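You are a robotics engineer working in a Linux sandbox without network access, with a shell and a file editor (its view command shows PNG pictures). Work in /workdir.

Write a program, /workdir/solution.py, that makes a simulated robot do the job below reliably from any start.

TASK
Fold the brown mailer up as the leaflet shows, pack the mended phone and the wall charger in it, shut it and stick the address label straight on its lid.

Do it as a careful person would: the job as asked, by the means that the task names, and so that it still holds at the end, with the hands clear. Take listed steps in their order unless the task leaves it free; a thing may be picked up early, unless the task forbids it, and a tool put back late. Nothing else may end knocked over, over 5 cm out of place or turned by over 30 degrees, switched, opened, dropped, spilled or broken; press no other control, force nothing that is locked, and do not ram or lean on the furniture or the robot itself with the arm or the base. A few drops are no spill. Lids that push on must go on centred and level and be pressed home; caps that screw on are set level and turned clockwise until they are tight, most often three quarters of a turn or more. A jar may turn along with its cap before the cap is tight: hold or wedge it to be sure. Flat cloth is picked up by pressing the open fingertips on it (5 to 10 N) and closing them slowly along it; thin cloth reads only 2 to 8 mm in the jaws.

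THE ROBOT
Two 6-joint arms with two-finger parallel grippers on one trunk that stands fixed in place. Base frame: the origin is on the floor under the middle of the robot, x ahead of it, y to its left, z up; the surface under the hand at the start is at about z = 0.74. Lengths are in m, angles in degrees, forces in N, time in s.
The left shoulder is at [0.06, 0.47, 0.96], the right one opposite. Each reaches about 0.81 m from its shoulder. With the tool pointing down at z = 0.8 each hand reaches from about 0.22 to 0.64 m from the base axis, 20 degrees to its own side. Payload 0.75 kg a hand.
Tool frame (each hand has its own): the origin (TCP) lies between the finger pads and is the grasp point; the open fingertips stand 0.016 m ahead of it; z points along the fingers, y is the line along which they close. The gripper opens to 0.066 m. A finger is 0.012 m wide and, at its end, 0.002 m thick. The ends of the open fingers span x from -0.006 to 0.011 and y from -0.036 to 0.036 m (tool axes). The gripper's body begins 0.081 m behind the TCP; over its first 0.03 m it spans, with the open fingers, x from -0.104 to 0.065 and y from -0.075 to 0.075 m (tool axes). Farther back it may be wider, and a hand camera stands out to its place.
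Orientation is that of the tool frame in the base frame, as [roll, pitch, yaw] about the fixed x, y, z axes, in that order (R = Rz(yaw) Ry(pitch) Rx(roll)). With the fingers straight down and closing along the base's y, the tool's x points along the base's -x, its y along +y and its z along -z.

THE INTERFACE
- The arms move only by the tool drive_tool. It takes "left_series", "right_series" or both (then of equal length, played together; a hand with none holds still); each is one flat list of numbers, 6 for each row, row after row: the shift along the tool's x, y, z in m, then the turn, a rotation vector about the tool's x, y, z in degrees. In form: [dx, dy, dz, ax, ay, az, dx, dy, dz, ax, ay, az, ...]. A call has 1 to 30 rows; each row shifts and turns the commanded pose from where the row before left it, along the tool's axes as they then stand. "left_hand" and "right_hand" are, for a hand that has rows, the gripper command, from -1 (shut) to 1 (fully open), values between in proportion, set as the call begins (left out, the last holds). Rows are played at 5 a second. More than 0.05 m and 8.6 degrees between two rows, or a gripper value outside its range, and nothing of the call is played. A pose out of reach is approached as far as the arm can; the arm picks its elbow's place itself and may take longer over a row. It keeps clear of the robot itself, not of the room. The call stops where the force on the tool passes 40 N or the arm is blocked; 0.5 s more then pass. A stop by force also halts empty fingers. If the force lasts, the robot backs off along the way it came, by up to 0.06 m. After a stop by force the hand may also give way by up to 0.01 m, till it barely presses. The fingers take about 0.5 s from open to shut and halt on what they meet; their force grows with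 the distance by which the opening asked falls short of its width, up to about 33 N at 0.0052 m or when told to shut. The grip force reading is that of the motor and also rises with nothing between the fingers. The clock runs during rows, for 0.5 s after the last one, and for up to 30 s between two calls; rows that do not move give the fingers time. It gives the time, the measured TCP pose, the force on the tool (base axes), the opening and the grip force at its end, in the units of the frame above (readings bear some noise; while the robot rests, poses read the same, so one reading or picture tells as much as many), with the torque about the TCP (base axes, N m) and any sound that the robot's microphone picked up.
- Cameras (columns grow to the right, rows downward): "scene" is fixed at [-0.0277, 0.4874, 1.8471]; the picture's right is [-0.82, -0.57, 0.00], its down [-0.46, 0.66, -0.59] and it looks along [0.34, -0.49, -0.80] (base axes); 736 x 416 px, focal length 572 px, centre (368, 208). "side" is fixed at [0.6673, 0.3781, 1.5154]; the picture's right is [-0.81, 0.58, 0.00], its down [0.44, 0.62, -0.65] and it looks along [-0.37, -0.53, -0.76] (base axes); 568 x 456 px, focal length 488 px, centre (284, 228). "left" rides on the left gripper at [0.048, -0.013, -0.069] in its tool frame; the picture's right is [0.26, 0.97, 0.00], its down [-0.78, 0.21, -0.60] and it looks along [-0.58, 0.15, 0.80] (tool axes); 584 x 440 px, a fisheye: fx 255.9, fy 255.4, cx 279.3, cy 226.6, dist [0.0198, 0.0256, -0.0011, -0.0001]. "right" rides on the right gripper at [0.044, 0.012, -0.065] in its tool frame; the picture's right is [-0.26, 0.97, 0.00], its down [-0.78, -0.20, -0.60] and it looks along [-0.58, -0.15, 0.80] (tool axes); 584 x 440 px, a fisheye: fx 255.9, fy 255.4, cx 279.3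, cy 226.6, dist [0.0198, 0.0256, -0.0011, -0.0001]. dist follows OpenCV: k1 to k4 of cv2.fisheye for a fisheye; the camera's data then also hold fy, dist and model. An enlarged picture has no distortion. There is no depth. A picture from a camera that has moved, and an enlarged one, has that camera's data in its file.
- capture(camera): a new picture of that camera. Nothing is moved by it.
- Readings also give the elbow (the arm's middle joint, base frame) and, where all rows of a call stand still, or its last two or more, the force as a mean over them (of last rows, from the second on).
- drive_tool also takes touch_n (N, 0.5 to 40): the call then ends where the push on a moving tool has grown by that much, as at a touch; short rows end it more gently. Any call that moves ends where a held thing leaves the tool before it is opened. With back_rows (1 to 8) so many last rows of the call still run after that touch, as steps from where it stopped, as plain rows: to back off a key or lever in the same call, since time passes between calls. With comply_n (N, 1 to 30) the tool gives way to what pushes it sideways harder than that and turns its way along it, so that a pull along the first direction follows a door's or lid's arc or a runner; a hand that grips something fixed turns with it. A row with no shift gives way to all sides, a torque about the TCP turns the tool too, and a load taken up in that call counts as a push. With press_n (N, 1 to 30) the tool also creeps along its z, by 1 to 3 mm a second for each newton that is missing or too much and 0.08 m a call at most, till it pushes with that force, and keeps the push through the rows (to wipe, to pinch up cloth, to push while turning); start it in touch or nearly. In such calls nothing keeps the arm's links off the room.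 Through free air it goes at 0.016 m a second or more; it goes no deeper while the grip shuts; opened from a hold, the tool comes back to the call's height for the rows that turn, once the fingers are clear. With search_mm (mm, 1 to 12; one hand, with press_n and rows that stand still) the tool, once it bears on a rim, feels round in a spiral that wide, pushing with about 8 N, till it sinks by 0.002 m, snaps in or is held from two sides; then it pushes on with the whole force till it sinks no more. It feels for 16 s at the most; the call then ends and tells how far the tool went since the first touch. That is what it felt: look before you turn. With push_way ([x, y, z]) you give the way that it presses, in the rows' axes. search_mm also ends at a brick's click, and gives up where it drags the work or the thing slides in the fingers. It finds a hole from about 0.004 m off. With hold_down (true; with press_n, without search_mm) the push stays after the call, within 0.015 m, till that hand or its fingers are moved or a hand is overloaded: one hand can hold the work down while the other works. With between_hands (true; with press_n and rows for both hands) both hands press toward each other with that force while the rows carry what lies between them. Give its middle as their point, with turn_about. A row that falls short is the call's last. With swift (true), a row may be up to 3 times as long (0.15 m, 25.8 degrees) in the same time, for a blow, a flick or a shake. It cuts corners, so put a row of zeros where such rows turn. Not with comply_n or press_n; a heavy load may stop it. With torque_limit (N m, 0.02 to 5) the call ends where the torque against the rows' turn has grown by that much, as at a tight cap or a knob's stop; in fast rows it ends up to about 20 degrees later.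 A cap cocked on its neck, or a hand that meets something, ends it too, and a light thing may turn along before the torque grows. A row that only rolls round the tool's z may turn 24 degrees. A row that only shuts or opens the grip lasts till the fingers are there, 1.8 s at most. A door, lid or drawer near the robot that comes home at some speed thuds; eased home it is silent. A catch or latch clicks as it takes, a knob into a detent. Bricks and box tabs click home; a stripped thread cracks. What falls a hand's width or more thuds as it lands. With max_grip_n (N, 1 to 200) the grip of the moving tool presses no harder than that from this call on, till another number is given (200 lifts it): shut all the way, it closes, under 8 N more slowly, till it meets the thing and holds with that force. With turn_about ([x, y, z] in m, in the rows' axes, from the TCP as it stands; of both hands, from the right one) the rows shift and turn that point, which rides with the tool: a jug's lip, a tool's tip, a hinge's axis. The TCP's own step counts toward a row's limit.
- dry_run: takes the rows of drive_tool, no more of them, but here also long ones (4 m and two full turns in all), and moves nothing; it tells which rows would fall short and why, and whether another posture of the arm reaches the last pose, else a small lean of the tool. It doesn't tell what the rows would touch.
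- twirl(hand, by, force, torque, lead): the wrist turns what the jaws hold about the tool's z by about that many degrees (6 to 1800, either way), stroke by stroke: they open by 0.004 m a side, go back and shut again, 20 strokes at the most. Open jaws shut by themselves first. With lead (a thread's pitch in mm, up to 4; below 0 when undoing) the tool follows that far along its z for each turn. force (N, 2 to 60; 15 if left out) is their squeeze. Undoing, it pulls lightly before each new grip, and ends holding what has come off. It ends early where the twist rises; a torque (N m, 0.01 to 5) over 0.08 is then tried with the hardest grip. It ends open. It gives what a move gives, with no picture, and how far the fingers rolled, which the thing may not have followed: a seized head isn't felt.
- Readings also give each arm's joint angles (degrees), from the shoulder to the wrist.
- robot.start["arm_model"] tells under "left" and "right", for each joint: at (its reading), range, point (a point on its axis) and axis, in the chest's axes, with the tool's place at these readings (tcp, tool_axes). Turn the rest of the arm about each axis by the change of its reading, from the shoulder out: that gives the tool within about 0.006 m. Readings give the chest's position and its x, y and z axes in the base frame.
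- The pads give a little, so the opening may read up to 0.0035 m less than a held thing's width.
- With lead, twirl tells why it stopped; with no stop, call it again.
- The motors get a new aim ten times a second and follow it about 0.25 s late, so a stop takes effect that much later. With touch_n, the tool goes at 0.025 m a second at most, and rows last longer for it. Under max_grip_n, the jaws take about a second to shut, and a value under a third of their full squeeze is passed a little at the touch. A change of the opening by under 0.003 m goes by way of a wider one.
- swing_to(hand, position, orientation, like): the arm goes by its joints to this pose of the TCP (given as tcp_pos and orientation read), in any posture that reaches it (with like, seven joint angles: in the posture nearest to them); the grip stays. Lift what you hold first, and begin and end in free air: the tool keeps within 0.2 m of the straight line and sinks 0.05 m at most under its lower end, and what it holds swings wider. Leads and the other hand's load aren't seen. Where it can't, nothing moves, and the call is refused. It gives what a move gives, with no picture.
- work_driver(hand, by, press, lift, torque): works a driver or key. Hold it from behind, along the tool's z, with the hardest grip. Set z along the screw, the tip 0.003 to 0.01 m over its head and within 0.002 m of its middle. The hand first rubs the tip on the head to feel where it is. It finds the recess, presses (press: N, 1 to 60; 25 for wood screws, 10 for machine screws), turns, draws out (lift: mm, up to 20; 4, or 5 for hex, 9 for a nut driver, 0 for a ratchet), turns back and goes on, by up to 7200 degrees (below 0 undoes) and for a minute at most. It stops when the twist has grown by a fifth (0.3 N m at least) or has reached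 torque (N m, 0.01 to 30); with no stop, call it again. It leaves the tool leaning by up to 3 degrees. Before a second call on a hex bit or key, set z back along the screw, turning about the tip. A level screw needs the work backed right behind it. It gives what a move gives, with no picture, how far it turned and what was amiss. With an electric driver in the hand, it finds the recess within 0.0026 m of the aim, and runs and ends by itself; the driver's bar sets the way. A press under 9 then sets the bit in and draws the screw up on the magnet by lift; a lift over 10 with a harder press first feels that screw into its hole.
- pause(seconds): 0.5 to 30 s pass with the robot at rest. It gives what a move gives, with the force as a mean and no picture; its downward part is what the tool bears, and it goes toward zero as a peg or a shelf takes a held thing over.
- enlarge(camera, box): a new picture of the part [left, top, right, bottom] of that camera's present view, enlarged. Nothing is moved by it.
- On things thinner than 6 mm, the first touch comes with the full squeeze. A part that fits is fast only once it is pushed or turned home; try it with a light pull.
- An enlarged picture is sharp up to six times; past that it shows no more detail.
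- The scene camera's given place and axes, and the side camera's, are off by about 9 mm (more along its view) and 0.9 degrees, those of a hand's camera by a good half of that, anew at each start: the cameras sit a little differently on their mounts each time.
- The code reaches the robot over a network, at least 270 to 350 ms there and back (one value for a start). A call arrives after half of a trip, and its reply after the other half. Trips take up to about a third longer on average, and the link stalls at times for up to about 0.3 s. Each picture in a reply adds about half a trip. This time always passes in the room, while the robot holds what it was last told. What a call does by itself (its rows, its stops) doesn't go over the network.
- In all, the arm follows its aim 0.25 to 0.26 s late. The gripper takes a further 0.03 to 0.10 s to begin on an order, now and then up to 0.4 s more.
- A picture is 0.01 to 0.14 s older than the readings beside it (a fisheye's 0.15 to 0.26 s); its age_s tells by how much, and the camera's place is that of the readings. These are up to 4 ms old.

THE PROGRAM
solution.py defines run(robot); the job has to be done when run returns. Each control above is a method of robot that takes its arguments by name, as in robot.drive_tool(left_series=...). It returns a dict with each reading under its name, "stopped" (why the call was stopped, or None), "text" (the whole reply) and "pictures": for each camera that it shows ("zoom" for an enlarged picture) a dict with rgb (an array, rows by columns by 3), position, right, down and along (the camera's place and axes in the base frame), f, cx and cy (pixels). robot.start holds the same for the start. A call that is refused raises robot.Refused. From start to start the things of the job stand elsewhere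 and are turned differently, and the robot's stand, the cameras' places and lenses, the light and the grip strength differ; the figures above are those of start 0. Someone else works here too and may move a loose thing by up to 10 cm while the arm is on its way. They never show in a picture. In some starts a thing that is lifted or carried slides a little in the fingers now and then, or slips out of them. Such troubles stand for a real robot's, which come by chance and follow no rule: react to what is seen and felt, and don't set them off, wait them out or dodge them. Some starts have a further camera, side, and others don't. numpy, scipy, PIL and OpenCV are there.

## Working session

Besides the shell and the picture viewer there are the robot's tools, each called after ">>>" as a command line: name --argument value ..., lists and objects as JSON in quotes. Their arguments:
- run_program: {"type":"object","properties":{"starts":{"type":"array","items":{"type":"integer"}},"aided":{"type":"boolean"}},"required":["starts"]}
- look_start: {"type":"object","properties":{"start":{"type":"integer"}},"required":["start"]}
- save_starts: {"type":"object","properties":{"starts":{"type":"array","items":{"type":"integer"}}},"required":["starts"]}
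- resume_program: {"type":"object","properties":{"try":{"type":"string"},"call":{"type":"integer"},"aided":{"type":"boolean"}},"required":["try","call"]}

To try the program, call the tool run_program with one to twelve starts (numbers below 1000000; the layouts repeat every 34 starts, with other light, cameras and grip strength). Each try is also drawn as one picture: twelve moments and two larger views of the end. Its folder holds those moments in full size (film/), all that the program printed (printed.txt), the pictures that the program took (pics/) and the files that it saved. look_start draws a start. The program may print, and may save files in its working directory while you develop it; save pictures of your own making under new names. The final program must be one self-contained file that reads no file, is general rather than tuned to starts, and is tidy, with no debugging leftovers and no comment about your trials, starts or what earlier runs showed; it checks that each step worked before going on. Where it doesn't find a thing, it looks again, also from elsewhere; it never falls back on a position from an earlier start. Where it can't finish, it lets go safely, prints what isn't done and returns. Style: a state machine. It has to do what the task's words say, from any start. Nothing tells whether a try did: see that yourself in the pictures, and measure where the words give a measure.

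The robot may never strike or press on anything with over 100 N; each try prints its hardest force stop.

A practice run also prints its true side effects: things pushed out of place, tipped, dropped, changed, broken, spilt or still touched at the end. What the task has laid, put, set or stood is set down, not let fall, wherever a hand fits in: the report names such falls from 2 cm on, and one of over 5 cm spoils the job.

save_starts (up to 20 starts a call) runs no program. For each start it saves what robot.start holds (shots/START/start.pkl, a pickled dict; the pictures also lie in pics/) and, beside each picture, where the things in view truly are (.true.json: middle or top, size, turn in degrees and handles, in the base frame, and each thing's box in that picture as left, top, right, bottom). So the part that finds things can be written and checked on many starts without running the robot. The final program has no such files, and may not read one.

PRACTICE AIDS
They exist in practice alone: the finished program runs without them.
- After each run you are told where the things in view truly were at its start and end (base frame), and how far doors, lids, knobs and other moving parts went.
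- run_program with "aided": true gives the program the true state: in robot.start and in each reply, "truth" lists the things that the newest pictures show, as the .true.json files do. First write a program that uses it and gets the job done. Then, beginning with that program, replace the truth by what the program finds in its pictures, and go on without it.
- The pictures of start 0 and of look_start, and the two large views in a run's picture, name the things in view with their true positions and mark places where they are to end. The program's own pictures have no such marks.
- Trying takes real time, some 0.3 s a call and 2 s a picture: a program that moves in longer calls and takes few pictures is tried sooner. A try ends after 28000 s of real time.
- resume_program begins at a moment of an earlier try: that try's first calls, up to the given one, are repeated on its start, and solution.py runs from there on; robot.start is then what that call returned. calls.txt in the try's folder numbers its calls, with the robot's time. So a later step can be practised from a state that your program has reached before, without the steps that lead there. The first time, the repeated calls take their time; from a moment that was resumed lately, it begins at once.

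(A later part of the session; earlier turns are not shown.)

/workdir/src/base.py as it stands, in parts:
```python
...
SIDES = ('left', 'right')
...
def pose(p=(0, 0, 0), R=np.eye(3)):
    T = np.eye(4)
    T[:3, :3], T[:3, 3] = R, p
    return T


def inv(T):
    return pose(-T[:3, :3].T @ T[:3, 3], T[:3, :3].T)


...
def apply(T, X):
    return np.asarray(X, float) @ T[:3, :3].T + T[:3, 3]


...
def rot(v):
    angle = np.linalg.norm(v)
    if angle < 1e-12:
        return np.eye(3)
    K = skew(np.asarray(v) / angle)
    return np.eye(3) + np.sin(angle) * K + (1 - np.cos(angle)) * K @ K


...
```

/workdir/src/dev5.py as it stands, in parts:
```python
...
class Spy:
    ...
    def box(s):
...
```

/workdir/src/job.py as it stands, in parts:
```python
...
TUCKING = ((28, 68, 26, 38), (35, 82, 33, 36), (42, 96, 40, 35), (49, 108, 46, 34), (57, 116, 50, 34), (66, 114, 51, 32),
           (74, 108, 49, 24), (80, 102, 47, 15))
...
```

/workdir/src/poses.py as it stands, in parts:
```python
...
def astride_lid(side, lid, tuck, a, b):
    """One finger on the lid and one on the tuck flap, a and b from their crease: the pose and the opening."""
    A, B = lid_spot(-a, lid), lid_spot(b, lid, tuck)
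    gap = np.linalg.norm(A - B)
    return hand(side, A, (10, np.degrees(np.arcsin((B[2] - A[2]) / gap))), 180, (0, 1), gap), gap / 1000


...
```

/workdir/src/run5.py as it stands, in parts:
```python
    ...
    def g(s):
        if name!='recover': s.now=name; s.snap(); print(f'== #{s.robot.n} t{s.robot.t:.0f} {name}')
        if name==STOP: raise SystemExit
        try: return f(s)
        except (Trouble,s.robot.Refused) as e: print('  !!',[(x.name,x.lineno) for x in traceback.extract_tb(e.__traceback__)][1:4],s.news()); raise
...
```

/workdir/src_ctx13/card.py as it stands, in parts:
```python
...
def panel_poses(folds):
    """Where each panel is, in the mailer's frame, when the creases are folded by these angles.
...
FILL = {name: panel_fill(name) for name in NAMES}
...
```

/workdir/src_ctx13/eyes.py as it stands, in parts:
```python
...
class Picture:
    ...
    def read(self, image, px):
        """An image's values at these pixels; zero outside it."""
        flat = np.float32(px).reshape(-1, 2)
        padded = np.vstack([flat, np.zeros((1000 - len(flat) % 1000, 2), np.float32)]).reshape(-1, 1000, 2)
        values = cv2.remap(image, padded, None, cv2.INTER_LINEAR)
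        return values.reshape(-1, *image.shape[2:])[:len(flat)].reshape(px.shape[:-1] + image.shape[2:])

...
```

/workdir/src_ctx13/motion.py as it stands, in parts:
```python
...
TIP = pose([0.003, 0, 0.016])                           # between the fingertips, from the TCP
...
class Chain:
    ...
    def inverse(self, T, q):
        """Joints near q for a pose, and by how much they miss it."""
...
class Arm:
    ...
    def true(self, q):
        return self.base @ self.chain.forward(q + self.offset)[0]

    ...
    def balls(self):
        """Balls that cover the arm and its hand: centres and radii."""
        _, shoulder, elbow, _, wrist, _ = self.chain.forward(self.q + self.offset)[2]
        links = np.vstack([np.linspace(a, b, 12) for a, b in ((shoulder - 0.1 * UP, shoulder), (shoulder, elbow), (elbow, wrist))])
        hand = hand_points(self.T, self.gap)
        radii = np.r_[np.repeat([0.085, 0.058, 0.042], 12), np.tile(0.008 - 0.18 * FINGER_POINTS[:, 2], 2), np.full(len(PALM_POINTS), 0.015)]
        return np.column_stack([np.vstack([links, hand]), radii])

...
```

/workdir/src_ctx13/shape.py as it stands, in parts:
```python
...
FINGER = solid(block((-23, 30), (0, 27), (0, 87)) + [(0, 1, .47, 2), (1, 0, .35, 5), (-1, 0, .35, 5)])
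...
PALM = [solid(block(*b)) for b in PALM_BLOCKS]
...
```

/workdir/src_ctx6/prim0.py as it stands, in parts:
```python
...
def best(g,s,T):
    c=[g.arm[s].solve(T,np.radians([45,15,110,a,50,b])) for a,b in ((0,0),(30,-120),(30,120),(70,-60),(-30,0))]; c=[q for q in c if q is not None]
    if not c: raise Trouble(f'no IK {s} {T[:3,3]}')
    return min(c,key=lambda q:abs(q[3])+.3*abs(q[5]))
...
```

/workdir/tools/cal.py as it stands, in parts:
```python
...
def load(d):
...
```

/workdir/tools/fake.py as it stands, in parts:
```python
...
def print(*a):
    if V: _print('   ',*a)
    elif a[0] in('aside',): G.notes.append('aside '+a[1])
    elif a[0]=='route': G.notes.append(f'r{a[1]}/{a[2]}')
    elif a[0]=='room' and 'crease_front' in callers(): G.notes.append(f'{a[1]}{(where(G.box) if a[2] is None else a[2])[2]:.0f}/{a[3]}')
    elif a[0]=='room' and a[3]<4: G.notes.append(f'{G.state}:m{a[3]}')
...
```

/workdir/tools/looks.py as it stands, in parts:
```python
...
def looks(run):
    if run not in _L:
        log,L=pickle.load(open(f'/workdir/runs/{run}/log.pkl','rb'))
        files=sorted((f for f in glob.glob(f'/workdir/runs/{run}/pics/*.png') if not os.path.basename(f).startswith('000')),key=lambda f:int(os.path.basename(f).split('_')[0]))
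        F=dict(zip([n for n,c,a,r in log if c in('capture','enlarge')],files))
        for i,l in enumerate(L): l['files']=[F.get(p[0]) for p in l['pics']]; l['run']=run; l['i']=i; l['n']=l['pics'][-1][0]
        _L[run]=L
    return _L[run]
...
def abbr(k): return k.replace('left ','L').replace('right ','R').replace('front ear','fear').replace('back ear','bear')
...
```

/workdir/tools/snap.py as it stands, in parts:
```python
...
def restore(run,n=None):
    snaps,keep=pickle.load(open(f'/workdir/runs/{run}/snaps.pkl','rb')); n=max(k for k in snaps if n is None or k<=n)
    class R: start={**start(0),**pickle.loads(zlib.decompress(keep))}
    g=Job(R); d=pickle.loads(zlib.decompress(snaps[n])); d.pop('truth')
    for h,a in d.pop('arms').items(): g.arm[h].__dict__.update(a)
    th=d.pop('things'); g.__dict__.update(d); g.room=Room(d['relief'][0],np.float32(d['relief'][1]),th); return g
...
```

```bash
cd /workdir; sed -n 54,82p runs/084_start1/out.txt | cut -c1-220; echo; sed -n 30,100p runs/084_start3/out.txt | cut -c1-220
```

```text
== #399 t701 fold_ears
  #403 look48 b0.92 Lfear>-12/0.8 Lbear>-22/0.9 Rfear>-13/0.8 Rbear>-23/0.8
room right [337.5 -40.  -90. ] 16
  #413 look50 b0.74 mv(-12,-2,2) OFF(4,1,-0.4)
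  !! [('fold_ears', 2101), ('steady', 2086), ('hold', 1765)] box(-4,-2,0,t2) Lbear=-22 back=90 lid=1 Rwing=2 Rbear=-22 Router=3
fold_ears: the mailer has been moved
  #422 look51 b0.96 mv(-7,-2,2)
== #428 t769 fold_ears
  #432 look53 b0.91 Lfear>-12/0.8 Lbear>-22/0.8 Rfear>-13/0.8 Rbear>-23/0.8
room right [337.5 -40.  -90. ] 16
route 19 -3
  #441 look55 b0.83 mv(-15,-2,1)
  !! [('fold_ears', 2101), ('steady', 2086), ('hold', 1765)] box(-2,1,-0,t1) 
fold_ears: the mailer has been moved
  #449 look56 b0.92 mv(-7,0,1) front>59
route 21 -3
  #455 look57 b0.92 front>81
== #455 t830 fold_ears
  #459 look58 b0.92 Lfear>-14/0.8 Lbear>-22/0.8 Rfear>-13/0.8 Rbear>-23/0.8
room right [337.5 -40.  -90. ] 16
route 22 -3
route 18 -3
  #468 look60 b0.93 mv(-14,-1,1)
  !! [('fold_ears', 2101), ('steady', 2086), ('hold', 1765)] box(-2,0,-0) 
fold_ears: the mailer has been moved
  #476 look61 b0.93 mv(-9,-0,1) front>57
  #482 look62 b0.92 front>81
== #482 t892 end {'Louter': 0, 'Ltop': 0, 'Lbear': -22, 'Linner': 0, 'Lfear': -13, 'back': 90, 'front': 83, 'Lwing': -1, 'lid': 1, 'Rwing': 2, 'Rbear': -22, 'tuck': -1, 'Router': 0, 'Rinner': 0, 'Rtop': 0, 'Rfear': -13}

== #197 t355 crease_back
room left None 16
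room left None 16
  #209 look24 b0.96 mv(-0,-6,-0)
room left None 16
 #215 tipped l -48,9,123 e(-4,-10,-7) g2.9/32 r 44,103,5 e(-1,8,3) g0.2/26 box(-8,13,-4,t51) back=49 Rbear=5 Rwing=4 Router=4 Lfear=-10 front=45 Rfear=-10
  #224 look25 b0.93 back>20/0.9
  !! [('crease_back', 2017), ('expect', 1934)] back=20 Rbear=1 lid=3 Rwing=1 Router=1 front=89
crease_back: the back stands at 20 degrees
  #232 look26 b0.93 floor>18 front>80
== #237 t439 crease_back
room left [ 312.5   80.  -100. ] 16
  #257 look30 b0.96 mv(-2,5,-4)
  #273 look32 b0.91 floor>18
room left None 11
  #285 look34 b0.95 mv(1,-11,0) front>75
room left [ 312.5   80.  -100. ] 16
 #298 tipped l -46,14,120 e(-1,-7,-9) g1.8/33 r 41,90,8 e(-4,-5,5) g0.0/26 box(-3,-1,0,t69) back=54 lid=15 front=22
  #307 look36 b0.94 floor>14 back>24/0.9
  #315 look37 b0.94 floor>23 front>67/0.9
== #315 t579 stand_front
room left [ 337.5   80.  -120. ] 16
  #333 look40 b0.88 mv(-1,1,2)
 #362 push l -27,-81,37 e(-2,7,3) g0.0/26 back=21 lid=2 front=73
 #363 push l -27,-59,45 e(-2,4,-1) g0.0/26 front=93
 #367 front l -25,-16,26 e(0,-3,2) g0.0/26 r 57,31,2 e(2,2,-0) g0.0/25 Lfear=-34 front=149 Rfear=-34
  #377 look45 b0.92 floor>21 front>84/0.8 Lfear>-17 Rfear>-16
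== #377 t690 stand_front
== #377 t690 stand_back
room right [287.5  40.  -85. ] 5
  #397 look48 b0.93 mv(-5,3,-3)
  #405 look49 b0.94 mv(-7,4,-2)
  #420 look51 b0.95 floor>21
 #437 F10 a156 in7 r 5,4,28 e(-5,-10,7) g0.0/26 box(2,1,0) Lbear=-46 back=154 Rbear=-46 lid=-7 Lfear=-17 front=84 Rfear=-17
  #446 look53 b0.88 front>84/0.9 Lbear>-25 Rbear>-25
  #449 look54 b0.88 back>91/0.8
== #449 t824 fold_ears
  #452 look55 b0.88 Lfear>-22/0.7 Lbear>-25/0.8 Rfear>-17/0.8 Rbear>-25/0.8
room right [337.5  40.  -90. ] 16
route 27 -4
  #456 look56 b0.90 mv(11,-2,-2)
  #460 look57 b0.70 mv(0,43,-1) back>101
  !! [('fold_ears', 2101), ('steady', 2086), ('hold', 1765)] Lbear=-25 Lwing=5 back=93 Rbear=-21 lid=3
fold_ears: the mailer has been moved
  #469 look58 b0.91 mv(7,1,-1) back>94 lid>21
== #474 t895 fold_ears
  #477 look60 b0.87 Lfear>-17/0.6 Lbear>-20/0.8 Rfear>-17/0.6 Rbear>-21/0.7
room right [ 387.5   60.  -100. ] 16
  #490 look62 b0.92 mv(17,5,-13) front>79 lid>29 Lwing>7
room right [ 387.5   40.  -100. ] 12
  #499 look63 b0.93 mv(-6,1,6) front>85 back>88 lid>41
room right [ 375.   60. -100.] 15
  #508 look64 b0.91 mv(-2,3,3)
  #516 look65 b0.88 mv(2,8,-3) front>84/0.8 back>94 lid>26 Lwing>3
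  #529 look67 b0.87 mv(-18,11,7) front>81 lid>37 BAD{'Rwing': (0, 10)}
room left [350.  40. -95.] 6
  #537 look68 b0.82 mv(5,1,-6) front>88 BAD{'Rwing': (0, 12)}
room left [350.  40. -95.] 6
  #543 look69 b0.86 BAD{'Rwing': (0, 12)}
  #550 look70 b0.88 mv(-1,6,1) front>85/0.8 back>94 lid>28
  #554 find71 charger [ 454.9 -178.7  -36.3] c0.52 err(11,-0,-9,0.3)
aside charger [   0.6   -0.2 -120. ] 0.10684615528529999 0.016
  #559 find72 charger [ 455.4 -179.7  -35.7] c0.70 err(10,-0,-9,-0.3)
== #576 t1099 fold_ears
  #580 look73 b0.88 Lfear>-13/0.7 Lbear>-21/0.9 Rfear>-13/0.8 Rbear>-22/0.7
room right None 16
  #591 look75 b0.89 mv(-17,10,6) front>82 lid>39 BAD{'Rwing': (0, 11)}
room left [400. -20. -80.] 8
  #599 look76 b0.91 mv(3,-2,-4) back>83 lid>47 BAD{'Rwing': (0, 13)}
  #607 look77 b0.85 mv(-1,5,1) front>85/0.8 back>95 lid>26
  #611 find78 phone [ 292.3 -230.3  172.4] c0.33 err(-2,1,-8,-0.4)
```

```bash
cd /workdir; dmesg 2>/dev/null | grep -i "kill" | tail -3; cat tools/tr.py tools/lg.py tools/snap.py /tmp/v2.py /tmp/v.py
```

```text
# python3 tools/tr.py RUN N0 N1 : fingertip places in the box frame (of the last look before N0)
exec(open('/workdir/tools/env.py').read()); import zlib
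np.set_printoptions(precision=0,suppress=True)
run,n0,n1=sys.argv[1],int(sys.argv[2]),int(sys.argv[3])
log,looks=pickle.load(open(f'/workdir/runs/{run}/log.pkl','rb')); snaps,keep=pickle.load(open(f'/workdir/runs/{run}/snaps.pkl','rb'))
st=pickle.loads(zlib.decompress(keep)); d=pickle.loads(zlib.decompress(snaps[max(k for k in snaps if k<=n1)]))
arms={s:Arm(s,{**start(0),**st}) for s in SIDES}
for s in SIDES: arms[s].offset,arms[s].base=d['arms'][s]['offset'],d['arms'][s]['base']
for n,c,a,r in log:
    if n0<=n<=n1 and c in('drive_tool','swing_to'):
        L=[l for l in looks if l['pics'][0][0]<n][-1]; box=L['truth']['box'] if L['truth'] else L['box']; o=f'{n} '
        for s in SIDES:
            arms[s].read(r); T=inv(box)@arms[s].T; o+=f"{s[0]}{'*' if s+'_series' in a else ' '}{T[:3,3]*1000} g{arms[s].gap*1000:.0f}/{arms[s].squeeze:.0f} F{box[:3,:3].T@r[s+'_force']} "
        print(o,(r['stopped'] or '')[:40])
import sys,pickle,glob,numpy as np
np.set_printoptions(precision=1,suppress=True,linewidth=200)
log,looks=pickle.load(open(glob.glob('/workdir/runs/'+sys.argv[1])[0]+'/log.pkl','rb'))
for n,c,k,r in log:
    if int(sys.argv[2])<=n<=int(sys.argv[3]):
        if 'left_tcp_pos' not in r or c in('capture','enlarge'): continue
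        hs=[h for h in('left','right') if h+'_series' in k or k.get('hand')==h]
        print(n,c[:5],*[f"{h[0]} rows{len(k.get(h+'_series',[]))//6} {np.array(r[h+'_tcp_pos'])*1000} F{np.round(r[h+'_force'])} q{np.round(r[h+'_joint angles'])[[0,1,3,4,5,6]]} g{r[h+'_finger_gap']*1000:.0f}" for h in hs],(r['stopped'] or '')[:50])
exec(open('/workdir/tools/env.py').read()); import zlib
def restore(run,n=None):
    snaps,keep=pickle.load(open(f'/workdir/runs/{run}/snaps.pkl','rb')); n=max(k for k in snaps if n is None or k<=n)
    class R: start={**start(0),**pickle.loads(zlib.decompress(keep))}
    g=Job(R); d=pickle.loads(zlib.decompress(snaps[n])); d.pop('truth')
    for h,a in d.pop('arms').items(): g.arm[h].__dict__.update(a)
    th=d.pop('things'); g.__dict__.update(d); g.room=Room(d['relief'][0],np.float32(d['relief'][1]),th); return g
def show_room(g,extra=()):
    t,h=g.relief; im=np.zeros(t.shape+(3,),np.float32); im[t]=(40,60,160); im[h>0]=np.clip(80+np.float32(h[h>0])[:,None]*800,0,255)
    im=np.ascontiguousarray(cv2.resize(im,None,fx=3,fy=3,interpolation=0))
    def dots(X,c):
        for x in X: cv2.circle(im,(int((x[1]-MAP_Y[0])/CELL*3),int((x[0]-MAP_X[0])/CELL*3)),1,c,-1)
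    dots(card_points(g.box,g.folds),(200,140,60))
    for n,T in g.room.things.items(): dots(apply(T,footprint(n)),(255,0,0))
    for X in extra: dots(X,(0,255,0))
    return im[::-1,::-1]
exec(open('/workdir/tools/looks.py').read())
ims=[]
for a in sys.argv[2:]:
    run,i,*names=a.split(':'); l=looks(run if '_' in run else '083_start'+run)[int(i)]
    ims+=[tag(p.raw,f'{run}:{i} {l["kind"]} {p.name}') for p in pics(l) if not names or p.name[:2] in names]
sheet(ims,int(sys.argv[1]),1800//int(sys.argv[1]))
exec(open('/workdir/tools/looks.py').read())
L=looks(sys.argv[1])
if len(sys.argv)==2: print(' '.join(f"{l['i']}:{l['n']}{'' if l['kind']=='look' else l['kind']}" +(f"[{l['state']}]" if l['state']!=L[l['i']-1]['state'] else '') for l in L))
else:
    ims=[]
    for i in sys.argv[2:]:
        P=pics(L[int(i)]); ims+=[tag(p.raw,f'{i} {p.name}') for p in P]+[P[0].raw*0]*(4-len(P))
    sheet(ims,4,480)
```

```bash
cd /workdir; sed -i "s/g.room=Room(d\['relief'\]\[0\],np.float32(d\['relief'\]\[1\]),th); return g/g.room=Room(d['relief'][0],np.float32(d['relief'][1]),d['relief'][2]); g.room.things=th; return g/; s/t,h=g.relief;/t,h,_=g.relief;/" tools/snap.py
cat > tools/near.py <<'EOF'
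# python3 tools/near.py RUN N0 N1 : nearest approach of each moving hand to the card (state of the last look)
exec(open('/workdir/tools/looks.py').read()); np.set_printoptions(precision=0)
run,n0,n1=sys.argv[1],int(sys.argv[2]),int(sys.argv[3]); g=restore(run,n1); log,_=pickle.load(open(f'/workdir/runs/{run}/log.pkl','rb')); L=looks(run)
PN=['rail','housing','cam','body','finger']
for n,c,a,r in log:
    if 'left_tcp_pos' not in r: continue
    before={s:(g.arm[s].measured,g.arm[s].q,g.arm[s].gap) for s in SIDES}
    for s in SIDES: g.arm[s].read(r)
    if not(n0<=n<=n1 and c=='drive_tool'): continue
    l=[l for l in L if l['n']<n and l['kind']=='look'][-1]; box,F=l['fit']; cards={k:apply(box@T,FILL[k]) for k,T in panel_poses(F).items()}
    for s in SIDES:
        if s+'_series' not in a: continue
        arm=g.arm[s]; M,q,gap=before[s]; rows=np.reshape(a[s+'_series'],(-1,6)); best=[]; end=arm.q
        for i,row in enumerate(rows):
            M=M@pose(row[:3],rot(np.radians(row[3:]))); q=arm.chain.inverse(M@TIP,q)[0]; T=arm.true(q if i<len(rows)-1 else end); gp=arm.gap
            arm.q=q; B=arm.balls()[:36]; arm.q=end
            for k,X in cards.items():
                Y=apply(inv(T),X); Yf=np.column_stack([Y[:,0],np.abs(Y[:,1])-gp/2,Y[:,2]])
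                for nm,(Z,p) in zip(PN,[(Y,p) for p in PALM]+[(Yf,FINGER)]): best.append(((Z@p[:,:3].T-p[:,3]).max(1).min(),i,k,nm,(inv(box)@T)[:3,3]*1000))
                best.append(((np.linalg.norm(X[:,None]-B[:,:3],axis=2)-B[:,3]).min(),i,k,'arm',(inv(box)@T)[:3,3]*1000))
        best.sort(key=lambda b:b[0]); seen=[]; o=''
        for d,i,k,nm,p in best:
            if (k,nm) not in seen and len(seen)<3: seen.append((k,nm)); o+=f' | {d*1000:.0f} {nm}-{abbr(k)} row{i} {p}'
        print(n,s[0],len(rows),f'end{(inv(box)@arm.T)[:3,3]*1000} g{arm.gap*1000:.0f}',o)
EOF
python3 tools/near.py 084_start1 399 422;  python3 tools/near.py 084_start3 449 469; python3 tools/near.py 084_start30 375 393; python3 /tmp/v2.py 4 084_start1:49 084_start1:50 084_start3:56 084_start3:57
```

```text
404 l 16 end[-115.   21.   24.] g0  | 3 body-Lwing row14 [-117.   15.   18.] | 13 housing-Lwing row14 [-117.   15.   18.] | 14 finger-Lwing row10 [-138.   28.  112.]
409 r 9 end[110.  35.  39.] g0  | -13 finger-Rwing row8 [110.  35.  39.] | -11 rail-Rwing row7 [115.  14.  20.] | -7 body-Rwing row7 [115.  14.  20.]
414 l 1 end[-104.   23.   21.] g0  | -0 body-Lwing row0 [-104.   23.   21.] | 13 finger-Lwing row0 [-104.   23.   21.] | 16 finger-Louter row0 [-104.   23.   21.]
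414 r 1 end[122.  33.  40.] g0  | -5 finger-Rwing row0 [122.  33.  40.] | -4 rail-Rwing row0 [122.  33.  40.] | 7 rail-lid row0 [122.  33.  40.]
415 l 2 end[-104.   23.   22.] g8  | -0 body-Lwing row0 [-104.   23.   21.] | 13 finger-Lwing row1 [-104.   23.   22.] | 16 finger-Louter row0 [-104.   23.   21.]
416 l 3 end[-126.   13.   90.] g8  | 15 finger-Lwing row0 [-117.   21.   45.] | 18 rail-Lwing row0 [-117.   21.   45.] | 21 rail-lid row0 [-117.   21.   45.]
417 r 2 end[122.  36.  41.] g8  | -9 finger-Rwing row0 [122.  35.  41.] | -2 rail-Rwing row0 [122.  35.  41.] | 7 rail-lid row0 [122.  35.  41.]
418 r 2 end[144.  45.  91.] g8  | 2 finger-Rwing row0 [138.  38.  63.] | 20 rail-tuck row0 [138.  38.  63.] | 21 rail-lid row0 [138.  38.  63.]
453 l 9 end[-112.   32.   40.] g0  | -13 finger-Lwing row8 [-112.   32.   40.] | -10 rail-Lwing row7 [-116.   12.   19.] | -6 body-Lwing row7 [-116.   12.   19.]
457 r 16 end[117.  18.  21.] g0  | 2 body-Rwing row14 [112.  15.  19.] | 14 finger-Router row14 [112.  15.  19.] | 17 housing-Rwing row14 [112.  15.  19.]
461 l 1 end[-125.  -31.   23.] g0  | 1 rail-Lwing row0 [-125.  -31.   23.] | 5 body-Lwing row0 [-125.  -31.   23.] | 8 rail-lid row0 [-125.  -31.   23.]
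461 r 1 end[118. -24.  22.] g0  | 8 housing-Rwing row0 [118. -24.  22.] | 11 body-Rwing row0 [118. -24.  22.] | 14 finger-Rfear row0 [118. -24.  22.]
462 l 2 end[-123.  -30.   24.] g8  | 1 rail-Lwing row1 [-123.  -30.   24.] | 4 body-Lwing row1 [-123.  -30.   24.] | 8 rail-lid row1 [-123.  -30.   24.]
463 l 3 end[-149.  -13.   90.] g8  | -1 rail-Lwing row0 [-135.  -23.   46.] | 6 finger-Lwing row1 [-139.  -13.   71.] | 14 rail-lid row0 [-135.  -23.   46.]
464 r 2 end[120. -24.  22.] g8  | 9 housing-Rwing row0 [118. -24.  22.] | 12 body-Rwing row1 [120. -24.  22.] | 14 finger-Rfear row0 [118. -24.  22.]
465 r 3 end[143. -34.  91.] g8  | 25 finger-Rfear row0 [131. -25.  44.] | 32 finger-Rtop row0 [131. -25.  44.] | 33 finger-Router row0 [131. -25.  44.]
379 l 9 end[-112.   31.   37.] g0  | -13 finger-Lwing row8 [-112.   31.   37.] | -11 rail-Lwing row8 [-112.   31.   37.] | -7 body-Lwing row7 [-113.   13.   16.]
383 l 1 end[-126.   32.   38.] g0  | -6 rail-Lwing row0 [-126.   32.   38.] | -2 finger-Lwing row0 [-126.   32.   38.] | 7 rail-lid row0 [-126.   32.   38.]
383 r 1 end[198. 114. 205.] g0  | 108 finger-tuck row0 [198. 114. 205.] | 110 finger-Rwing row0 [198. 114. 205.] | 123 finger-lid row0 [198. 114. 205.]
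384 l 2 end[-126.   33.   39.] g8  | -6 rail-Lwing row0 [-126.   32.   38.] | -6 finger-Lwing row0 [-126.   32.   38.] | 7 rail-lid row0 [-126.   32.   38.]
385 l 2 end[-148.   42.   90.] g8  | 2 finger-Lwing row0 [-138.   39.   65.] | 20 rail-lid row0 [-138.   39.   65.] | 22 rail-tuck row0 [-138.   39.   65.]
386 r 2 end[198. 116. 205.] g8  | 107 finger-tuck row1 [198. 116. 205.] | 111 finger-Rwing row1 [198. 116. 205.] | 123 finger-lid row1 [198. 116. 205.]
390 l 6 end[-224.   91.  200.] g8  | 38 finger-Lwing row0 [-171.   49.  109.] | 50 rail-tuck row0 [-171.   49.  109.] | 70 finger-Lbear row0 [-171.   49.  109.]
```

View /workdir/view/a.png

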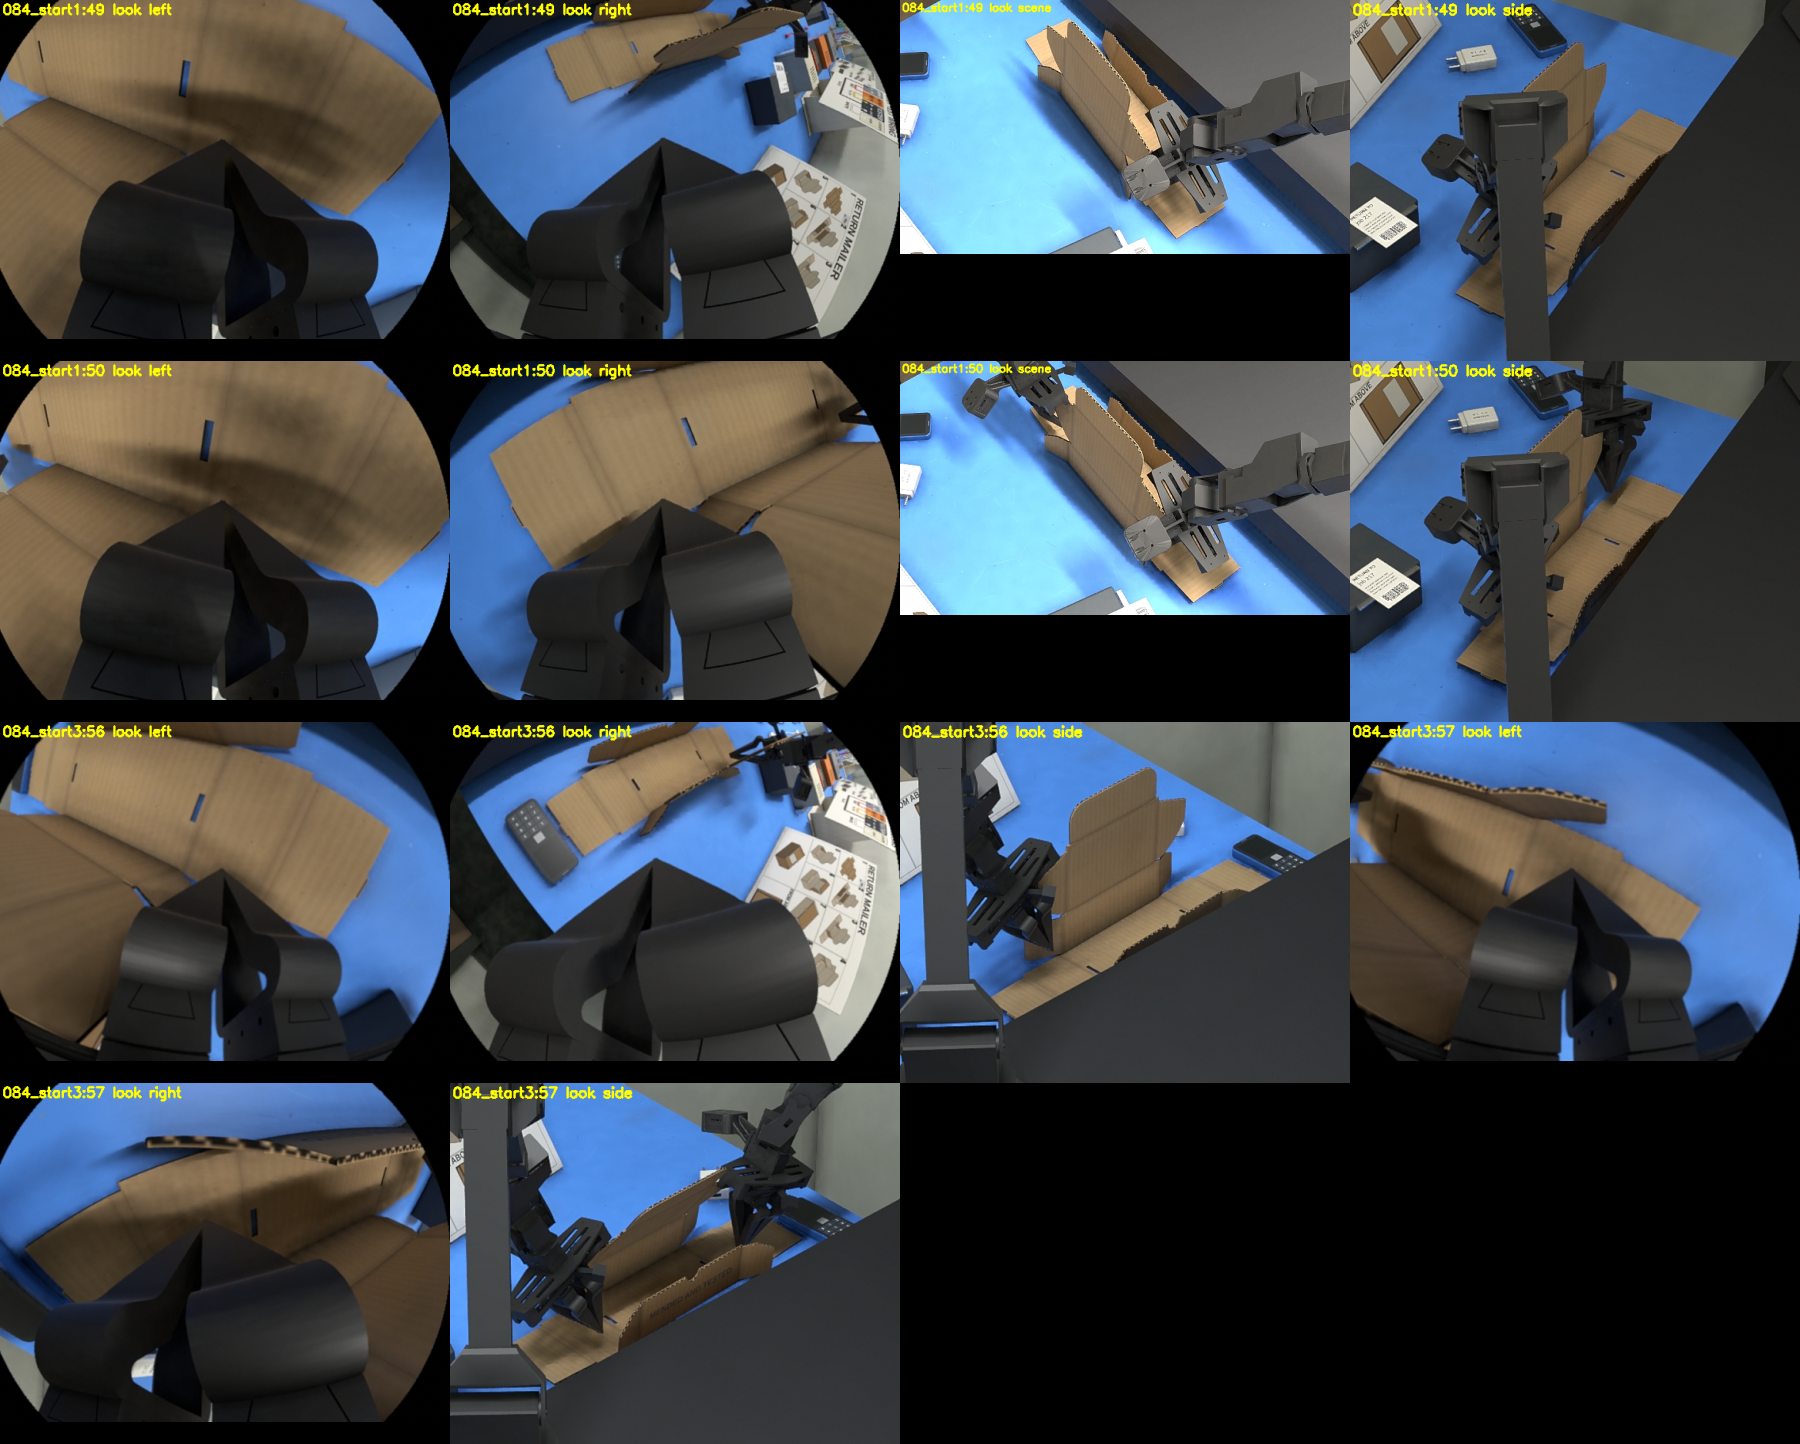

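```bash
cd /workdir; sed -n 165,197p runs/084_start24/out.txt | cut -c1-220; echo; sed -n 161,206p runs/084_start5/out.txt | cut -c1-220; echo; sed -n 140,160p runs/084_start30/out.txt | cut -c1-200; python3 tools/tr.py 084_start24 880 906
```

```text
  #726 look78 b0.82 lid>-3/0.8 tuck>-1/0.7
room right [325.  60. -90.] 16
  #735 look79 b0.84 mv(4,-6,-1)
  #748 look80 b0.89 lid>-43/0.9 tuck>59/0.9
== #748 t1436 pack
  #755 find82 phone [ 578.5 -218.5  179.4] c0.92 err(-2,4,-8,0.1)
room 0 None 15
  #763 look83 b0.83 front>87/0.8
  #768 find84 phone [ 578.8 -222.5  178.7] c0.69 err(-1,-0,-8,0.7)
  #792 packed86 phone [316.   53.1 -90. ] c0.58 err(-0,2,-8,-0.5) inbox[ 4.3  0.5 11. ] 180.7 t0
  #800 find88 charger [607.3 -99.  -90.7] c0.60 err(11,2,-9,1.2)
fetch charger [607.3 -99.  -90.7] [-60. -36.   0.] 16
== #809 t1558 pack
  #816 find90 charger [ 546.8 -133.5  -88.2] c0.62 err(12,1,-9,-0.3)
room 0 None 15
  #820 find91 charger [ 546.9 -135.   -88.8] c0.74 err(11,1,-9,0.3)
  #842 packed93 charger [318.7  58.6 -91.2] c0.53 err(12,0,-9,-0.4) inbox[11.3  1.7 28. ] -0.3 t0
== #843 t1618 shut
  #847 look94 b0.83 lid>-42/0.9 tuck>58/0.9
room right [325.  -0. -85.] 16
room right [325.  -0. -85.] 16
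  #877 look98 b0.80 front>92/0.7
 #893 lid 49 F1.0 r 22,1,110 e(2,12,13) g58.2/9 Lwing=91 back=91 lid=22 tuck=109 Rwing=95
 #894 lid 57 F1.6 r 20,-2,100 e(1,10,14) g55.3/8 lid=30 tuck=116
 #895 lid 66 F1.1 r 15,-21,86 e(-4,-5,9) g50.4/3 lid=57 tuck=105
  #896 STOP stopped in row 2 (right hand): the held thing left the tool; the commanded pose is now the
 #899 lid 74 F0.3 r 16,-28,66 e(-3,-9,-5) g49.9/2 box(0,3,0) lid=80 tuck=79
 #900 lid 80 F0.3 r 19,-29,65 e(-0,-7,-4) g48.5/0 box(2,4,0) lid=82 tuck=67
  #913 look100 b0.70 mv(12,19,11) lid>53/0.7 tuck>63
  !! [('shut', 2341), ('expect', 1934)] lid=53 tuck=62
shut: the lid stands at 53 degrees
  #918 look101 b0.70 Rwing>86 BAD{'Rwing': (86, 95)}
  #922 look102 b0.70 BAD{'Rwing': (86, 95)}

== #733 t1344 fold_tuck
  #737 look80 b0.75 lid>-0/0.7 tuck>-0/0.6
room right None 11
  #750 look81 b0.81 lid>-42/0.9 tuck>59/0.9
== #750 t1384 pack
  #757 find83 phone [ 398.  -240.4  -25. ] c0.91 err(1,-3,-8,0.3)
room 0 None 13
  #765 look84 b0.78 front>90/0.9
  #769 find85 phone [ 396.3 -242.9  -25. ] c0.82 err(1,0,-8,0.3)
  #793 packed87 phone [350.6  66.5 -94.4] c0.32 err(2,1,-8,0.7) inbox[ 2.5  2.8 11. ] 0.9 t0
  #800 find89 charger [ 517.  -277.6   -0. ] c0.55 err(-6,-3,-9,0.3)
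room 0 None 13
  #806 find90 charger [ 516.  -279.6   -0.6] c0.65 err(-5,-1,-9,0.9)
  #829 packed92 charger [353.3  64.9 -95. ] c0.58 err(-8,-1,-9,1.2) inbox[-5.6  4.2 28. ] 180.9 t0
== #830 t1529 shut
  #834 look93 b0.79 lid>-42/0.9 tuck>59/0.9
room right [325.  -0. -85.] 16
room right [325.  -0. -85.] 16
  #863 look97 b0.78 front>90/0.8
 #876 lid 49 F0.9 r 22,-0,110 e(2,11,13) g58.4/8 Rwing=93 back=91 lid=22 tuck=108
 #877 lid 57 F1.0 r 20,-9,94 e(1,3,8) g50.3/3 lid=43 tuck=117
 #878 lid 66 F0.6 r 18,-19,80 e(-1,-3,4) g50.3/3 lid=60 tuck=111
 #879 lid 74 F0.3 r 18,-23,70 e(-1,-4,-2) g50.6/4 lid=73 tuck=103
 #880 lid 80 F0.3 r 19,-26,66 e(0,-3,-2) g48.4/0 lid=80 tuck=99
  #893 look99 b0.83 lid>93/0.9
== #893 t1644 take_label
  #897 look100 b0.81 lid>93/0.9
  #901 find101 label [523.5 229.7 -71.9] c0.89 err(-3,-0,0,0.1)
room (0, 0) [387.5  -0.  -90. ] 16
  #916 look103 b0.67 mv(7,4,-0) BAD{'back': (95, 86), 'lid': (88, 96)}
  #924 look104 b0.69 mv(2,7,-0)
  #930 look105 b0.71 mv(2,7,-0)
  #944 find107 label [523.5 229.7 -71.9] c0.90 err(-3,-0,0,0.1)
 #950 pinched l -225,104,85 e(-1,3,10) g0.3/33 back=88 lid=94 tuck=85
  #957 feeder108 label [541.3 239.3 -84.5] c0.05 err(25,-180,101,89.7)
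  #957 inhand109 label [369.5 199.7   4.7] c0.00 due[ 2.5 -6.6 -2.3 -3.8 -0.  -0. ] err(-3,7,4,0.6)
== #957 t1744 lay_label
room (0, 0) None 16
route 10 14
  #968 look111 b0.78 back>89 lid>95
  #976 inhand112 label [405.1 -17.3 -89.7] c0.72 due[-0.5  3.1 -1.9 -4.4  0.   0.6] err(-0,-0,-0,0.9)
 #980 over l 15,-12,111 e(-1,-1,-3) g0.2/33 r 68,48,134 e(-2,-2,-2) g0.0/25 
== #991 t1810 press_label
  #1025 look114 b0.80 lid>95/0.8
  #1028 stuck115 label [395.2 -17.  -90.9] c0.74 due[-0.   1.   0.   0.   0.  -0.6] err(1,-1,-1,1.1) inbox[16.   0.4 60. ] 0.3 t3
== #1028 t1861 end {'Rinner': 89, 'Rtop': 90, 'Rbear': 89, 'Rwing': 93, 'Louter': 90, 'Router': 90, 'Lfear': 89, 'Ltop': 91, 'front': 89, 'Lbear': 89, 'Linner': 88, 'Lwing': 94, 'back': 88, 'lid': 94, 'Rfear': 89, 'tuck'

 #657 closed l -87,-10,13 e(-2,-2,-4) g8.5/21 box(-3,-2,1) Ltop=72 Linner=108
 #658 down l -88,-10,12 e(-2,-2,-0) g8.5/21 box(-3,-2,1) 
 #659 eased l -88,-11,12 e(-2,-3,0) g8.6/14 box(-3,-2,1) Ltop=80 Linner=101
 #661 open l -90,-14,12 e(-3,-3,-0) g30.0/0 box(-4,-4,2) 
  #666 look78 b0.72 mv(-4,-3,2) Louter>91/0.5
 #669 rim l -79,-9,60 e(0,-1,-1) g0.0/22 Ltop=90 Linner=89
  #676 look79 b0.78 Louter>90/0.8
== #676 t1289 fold_wings
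room left None 11
 #680 20 F1.3 l -115,31,103 e(1,-4,0) g0.0/22 box(1,-0,-0,t3) Lwing=32
 #681 45 F0.5 l -106,7,100 e(4,-10,0) g0.0/22 box(1,-0,-1,t2) Lwing=12
 #682 70 F0.5 l -94,2,96 e(1,-5,-1) g0.0/22 box(1,-0,-1,t2) 
 #683 100 F0.5 l -74,12,104 e(-1,-1,-0) g0.0/22 box(1,-0,-1,t2) 
 #684 130 F0.5 l -56,33,110 e(-1,-1,-0) g0.0/22 box(1,-1,-0,t2) Lwing=10
 #685 160 F0.5 l -44,50,107 e(-2,0,-1) g0.0/22 lid=-18 Lwing=7
 #686 172 F0.5 l -39,57,105 e(-1,0,-1) g0.0/22 lid=-21
  #691 look80 b0.82 Lwing>9/0.8
  !! [('fold_wings', 2234), ('expect', 1934)] back=90
fold_wings: the left wing stands at 9 degrees
== #706 t1347 fold_wings
room right None 16
883 l*[-86.   0.  63.] g60/0 F[0. 1. 6.] r [222.  30. 204.] g41/0 F[-1.  3. -2.]  
884 l*[-87.   0.  62.] g60/0 F[-1. -2. 14.] r [222.  30. 204.] g41/0 F[-1.  3. -1.]  
885 l [-87.   0.  62.] g60/0 F[ 0. -1. 13.] r*[ 31. 113. 174.] g66/0 F[ 6. -7. -1.]  
886 l [-87.   0.  62.] g60/0 F[-2. -2. 13.] r*[ 23. 115. 115.] g66/0 F[-2.  2.  2.]  
887 l [-87.   0.  62.] g60/0 F[-1. -1. 14.] r*[ 20. 114. 110.] g66/0 F[ 6. -6.  1.]  
888 l [-87.   0.  62.] g60/0 F[-1. -1. 13.] r*[ 21. 116. 113.] g66/0 F[-2.  2. -4.]  
889 l [-87.   0.  62.] g60/0 F[-2. -1. 14.] r*[ 22.   2. 159.] g66/1 F[-14.  15.   5.]  
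890 l [-87.   1.  62.] g60/0 F[-1. -1. 13.] r*[ 21.  -1. 151.] g63/10 F[-5.  7.  8.]  
891 l [-87.   1.  62.] g60/0 F[-1. -2. 13.] r*[ 21.  -0. 140.] g62/10 F[-1.  4. 11.]  
892 l [-87.   1.  62.] g60/0 F[-3. -2. 14.] r*[ 22.  -0. 122.] g61/10 F[-3.  7.  8.]  
893 l [-87.   1.  62.] g60/0 F[-1. -2. 14.] r*[ 22.  -0. 110.] g58/9 F[-3.  7.  8.]  
894 l [-87.   1.  62.] g60/0 F[-1. -1. 13.] r*[ 20.  -3. 100.] g55/8 F[-2.  8.  8.]  
895 l [-87.   1.  62.] g60/0 F[-1. -1. 14.] r*[ 14. -22.  86.] g50/3 F[-2.  3.  6.]  
896 l [-87.   1.  62.] g60/0 F[-0.  0.  0.] r*[ 16. -27.  77.] g61/1 F[ 0. -1. -3.]  stopped in row 2 (right hand): the held 
897 l [-87.   0.  61.] g60/0 F[ 2.  1. -1.] r [ 16. -26.  79.] g50/4 F[ 1. -1. -2.]  
898 l [-87.   1.  62.] g60/0 F[1. 1. 0.] r [ 16. -26.  79.] g50/3 F[ 1. -1. -1.]  
899 l [-87.   1.  62.] g60/0 F[ 1.  0. -0.] r*[ 15. -29.  66.] g50/2 F[0. 0. 5.]  
900 l [-87.   1.  62.] g60/0 F[ 2.  0. -1.] r*[ 19. -30.  65.] g48/0 F[ 7. -5.  2.]  
901 l [-87.   1.  62.] g60/0 F[0. 0. 0.] r*[ 21. -33.  68.] g66/0 F[ 7. -5.  4.]  
902 l [-87.   1.  62.] g60/0 F[ 1.  0. -0.] r*[ 21. -34.  64.] g66/0 F[ 2. -1. 15.]  
903 l [-87.   1.  62.] g60/0 F[-0.  1.  1.] r*[ 20. -34.  59.] g66/0 F[-5.  4.  6.]  
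904 l [-87.   1.  62.] g60/0 F[ 1.  1. -1.] r*[ 18. -30.  60.] g54/6 F[10. -6. 15.]  
905 l [-87.   1.  62.] g60/0 F[ 2.  0. -0.] r*[ 17. -30.  59.] g66/0 F[ 6. -5. 12.]  
906 l*[-86.   0.  63.] g60/0 F[ 2.  0. -2.] r*[ 17. -30.  59.] g66/0 F[ 8. -4.  4.]  
```

```bash
cd /workdir; python3 - <<'EOF'
exec(open('/workdir/tools/env.py').read())
for s in TUCKING:
    T,g=astride_lid('right',*s); print(s,round(g*1000,1),T[:3,3]*1000,np.degrees(np.arcsin(-T[1,2])))
for run in sorted(glob.glob('runs/08[1-4]_start*')):
    if not os.path.exists(run+'/log.pkl'): continue
    log,_=pickle.load(open(run+'/log.pkl','rb')); cmd={'left':66,'right':66}; gap=dict(cmd); t=0
    for n,c,a,r in log:
        for s in SIDES:
            if s+'_hand' in a:
                new=(a[s+'_hand']+1)*33
                if r['stopped'] and 'left the tool' in r['stopped']: print(run[5:],n,s,f"cmd {cmd[s]:.1f}->{new:.1f} gap {gap[s]:.1f}->{r[s+'_finger_gap']*1000:.1f}",a.get('max_grip_n'),r['stopped'][:30])
                cmd[s]=new
            if s+'_finger_gap' in r: gap[s]=r[s+'_finger_gap']*1000
EOF
grep -h "lid [4-8][0-9] F" runs/083_start*/out.txt | cut -c1-150
```

```text
(28, 68, 26, 38) 54.9 [ 21.762  -5.243 136.55 ] 21.679569097588377
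(35, 82, 33, 36) 53.8 [ 21.028  -9.882 122.164] 12.714496607648577
(42, 96, 40, 35) 52.2 [ 20.395 -11.614 108.467] 5.001298531183944
(49, 108, 46, 34) 50.1 [ 19.939 -11.467  96.874] -0.8089135849440385
(57, 116, 50, 34) 48.6 [ 19.435 -11.968  86.   ] -7.687502101636563
(66, 114, 51, 32) 50.0 [ 19.008 -15.3    76.48 ] -13.216753509702215
(74, 108, 49, 24) 49.3 [ 19.064 -19.555  71.121] -12.615634183723712
(80, 102, 47, 15) 48.0 [ 19.373 -22.574  68.149] -8.653351281766737
083_start0 867 right cmd 50.1->48.6 gap 54.7->51.4 12 stopped in row 3 (right hand):
083_start0 872 right cmd 50.0->49.3 gap 49.5->52.8 12 stopped in row 2 (right hand):
083_start20 741 right cmd 50.1->48.6 gap 51.7->48.4 12 stopped in row 3 (right hand):
083_start20 746 right cmd 50.0->49.3 gap 50.5->47.6 12 stopped in row 2 (right hand):
084_start24 896 right cmd 50.0->49.3 gap 50.4->60.8 12 stopped in row 2 (right hand):
```

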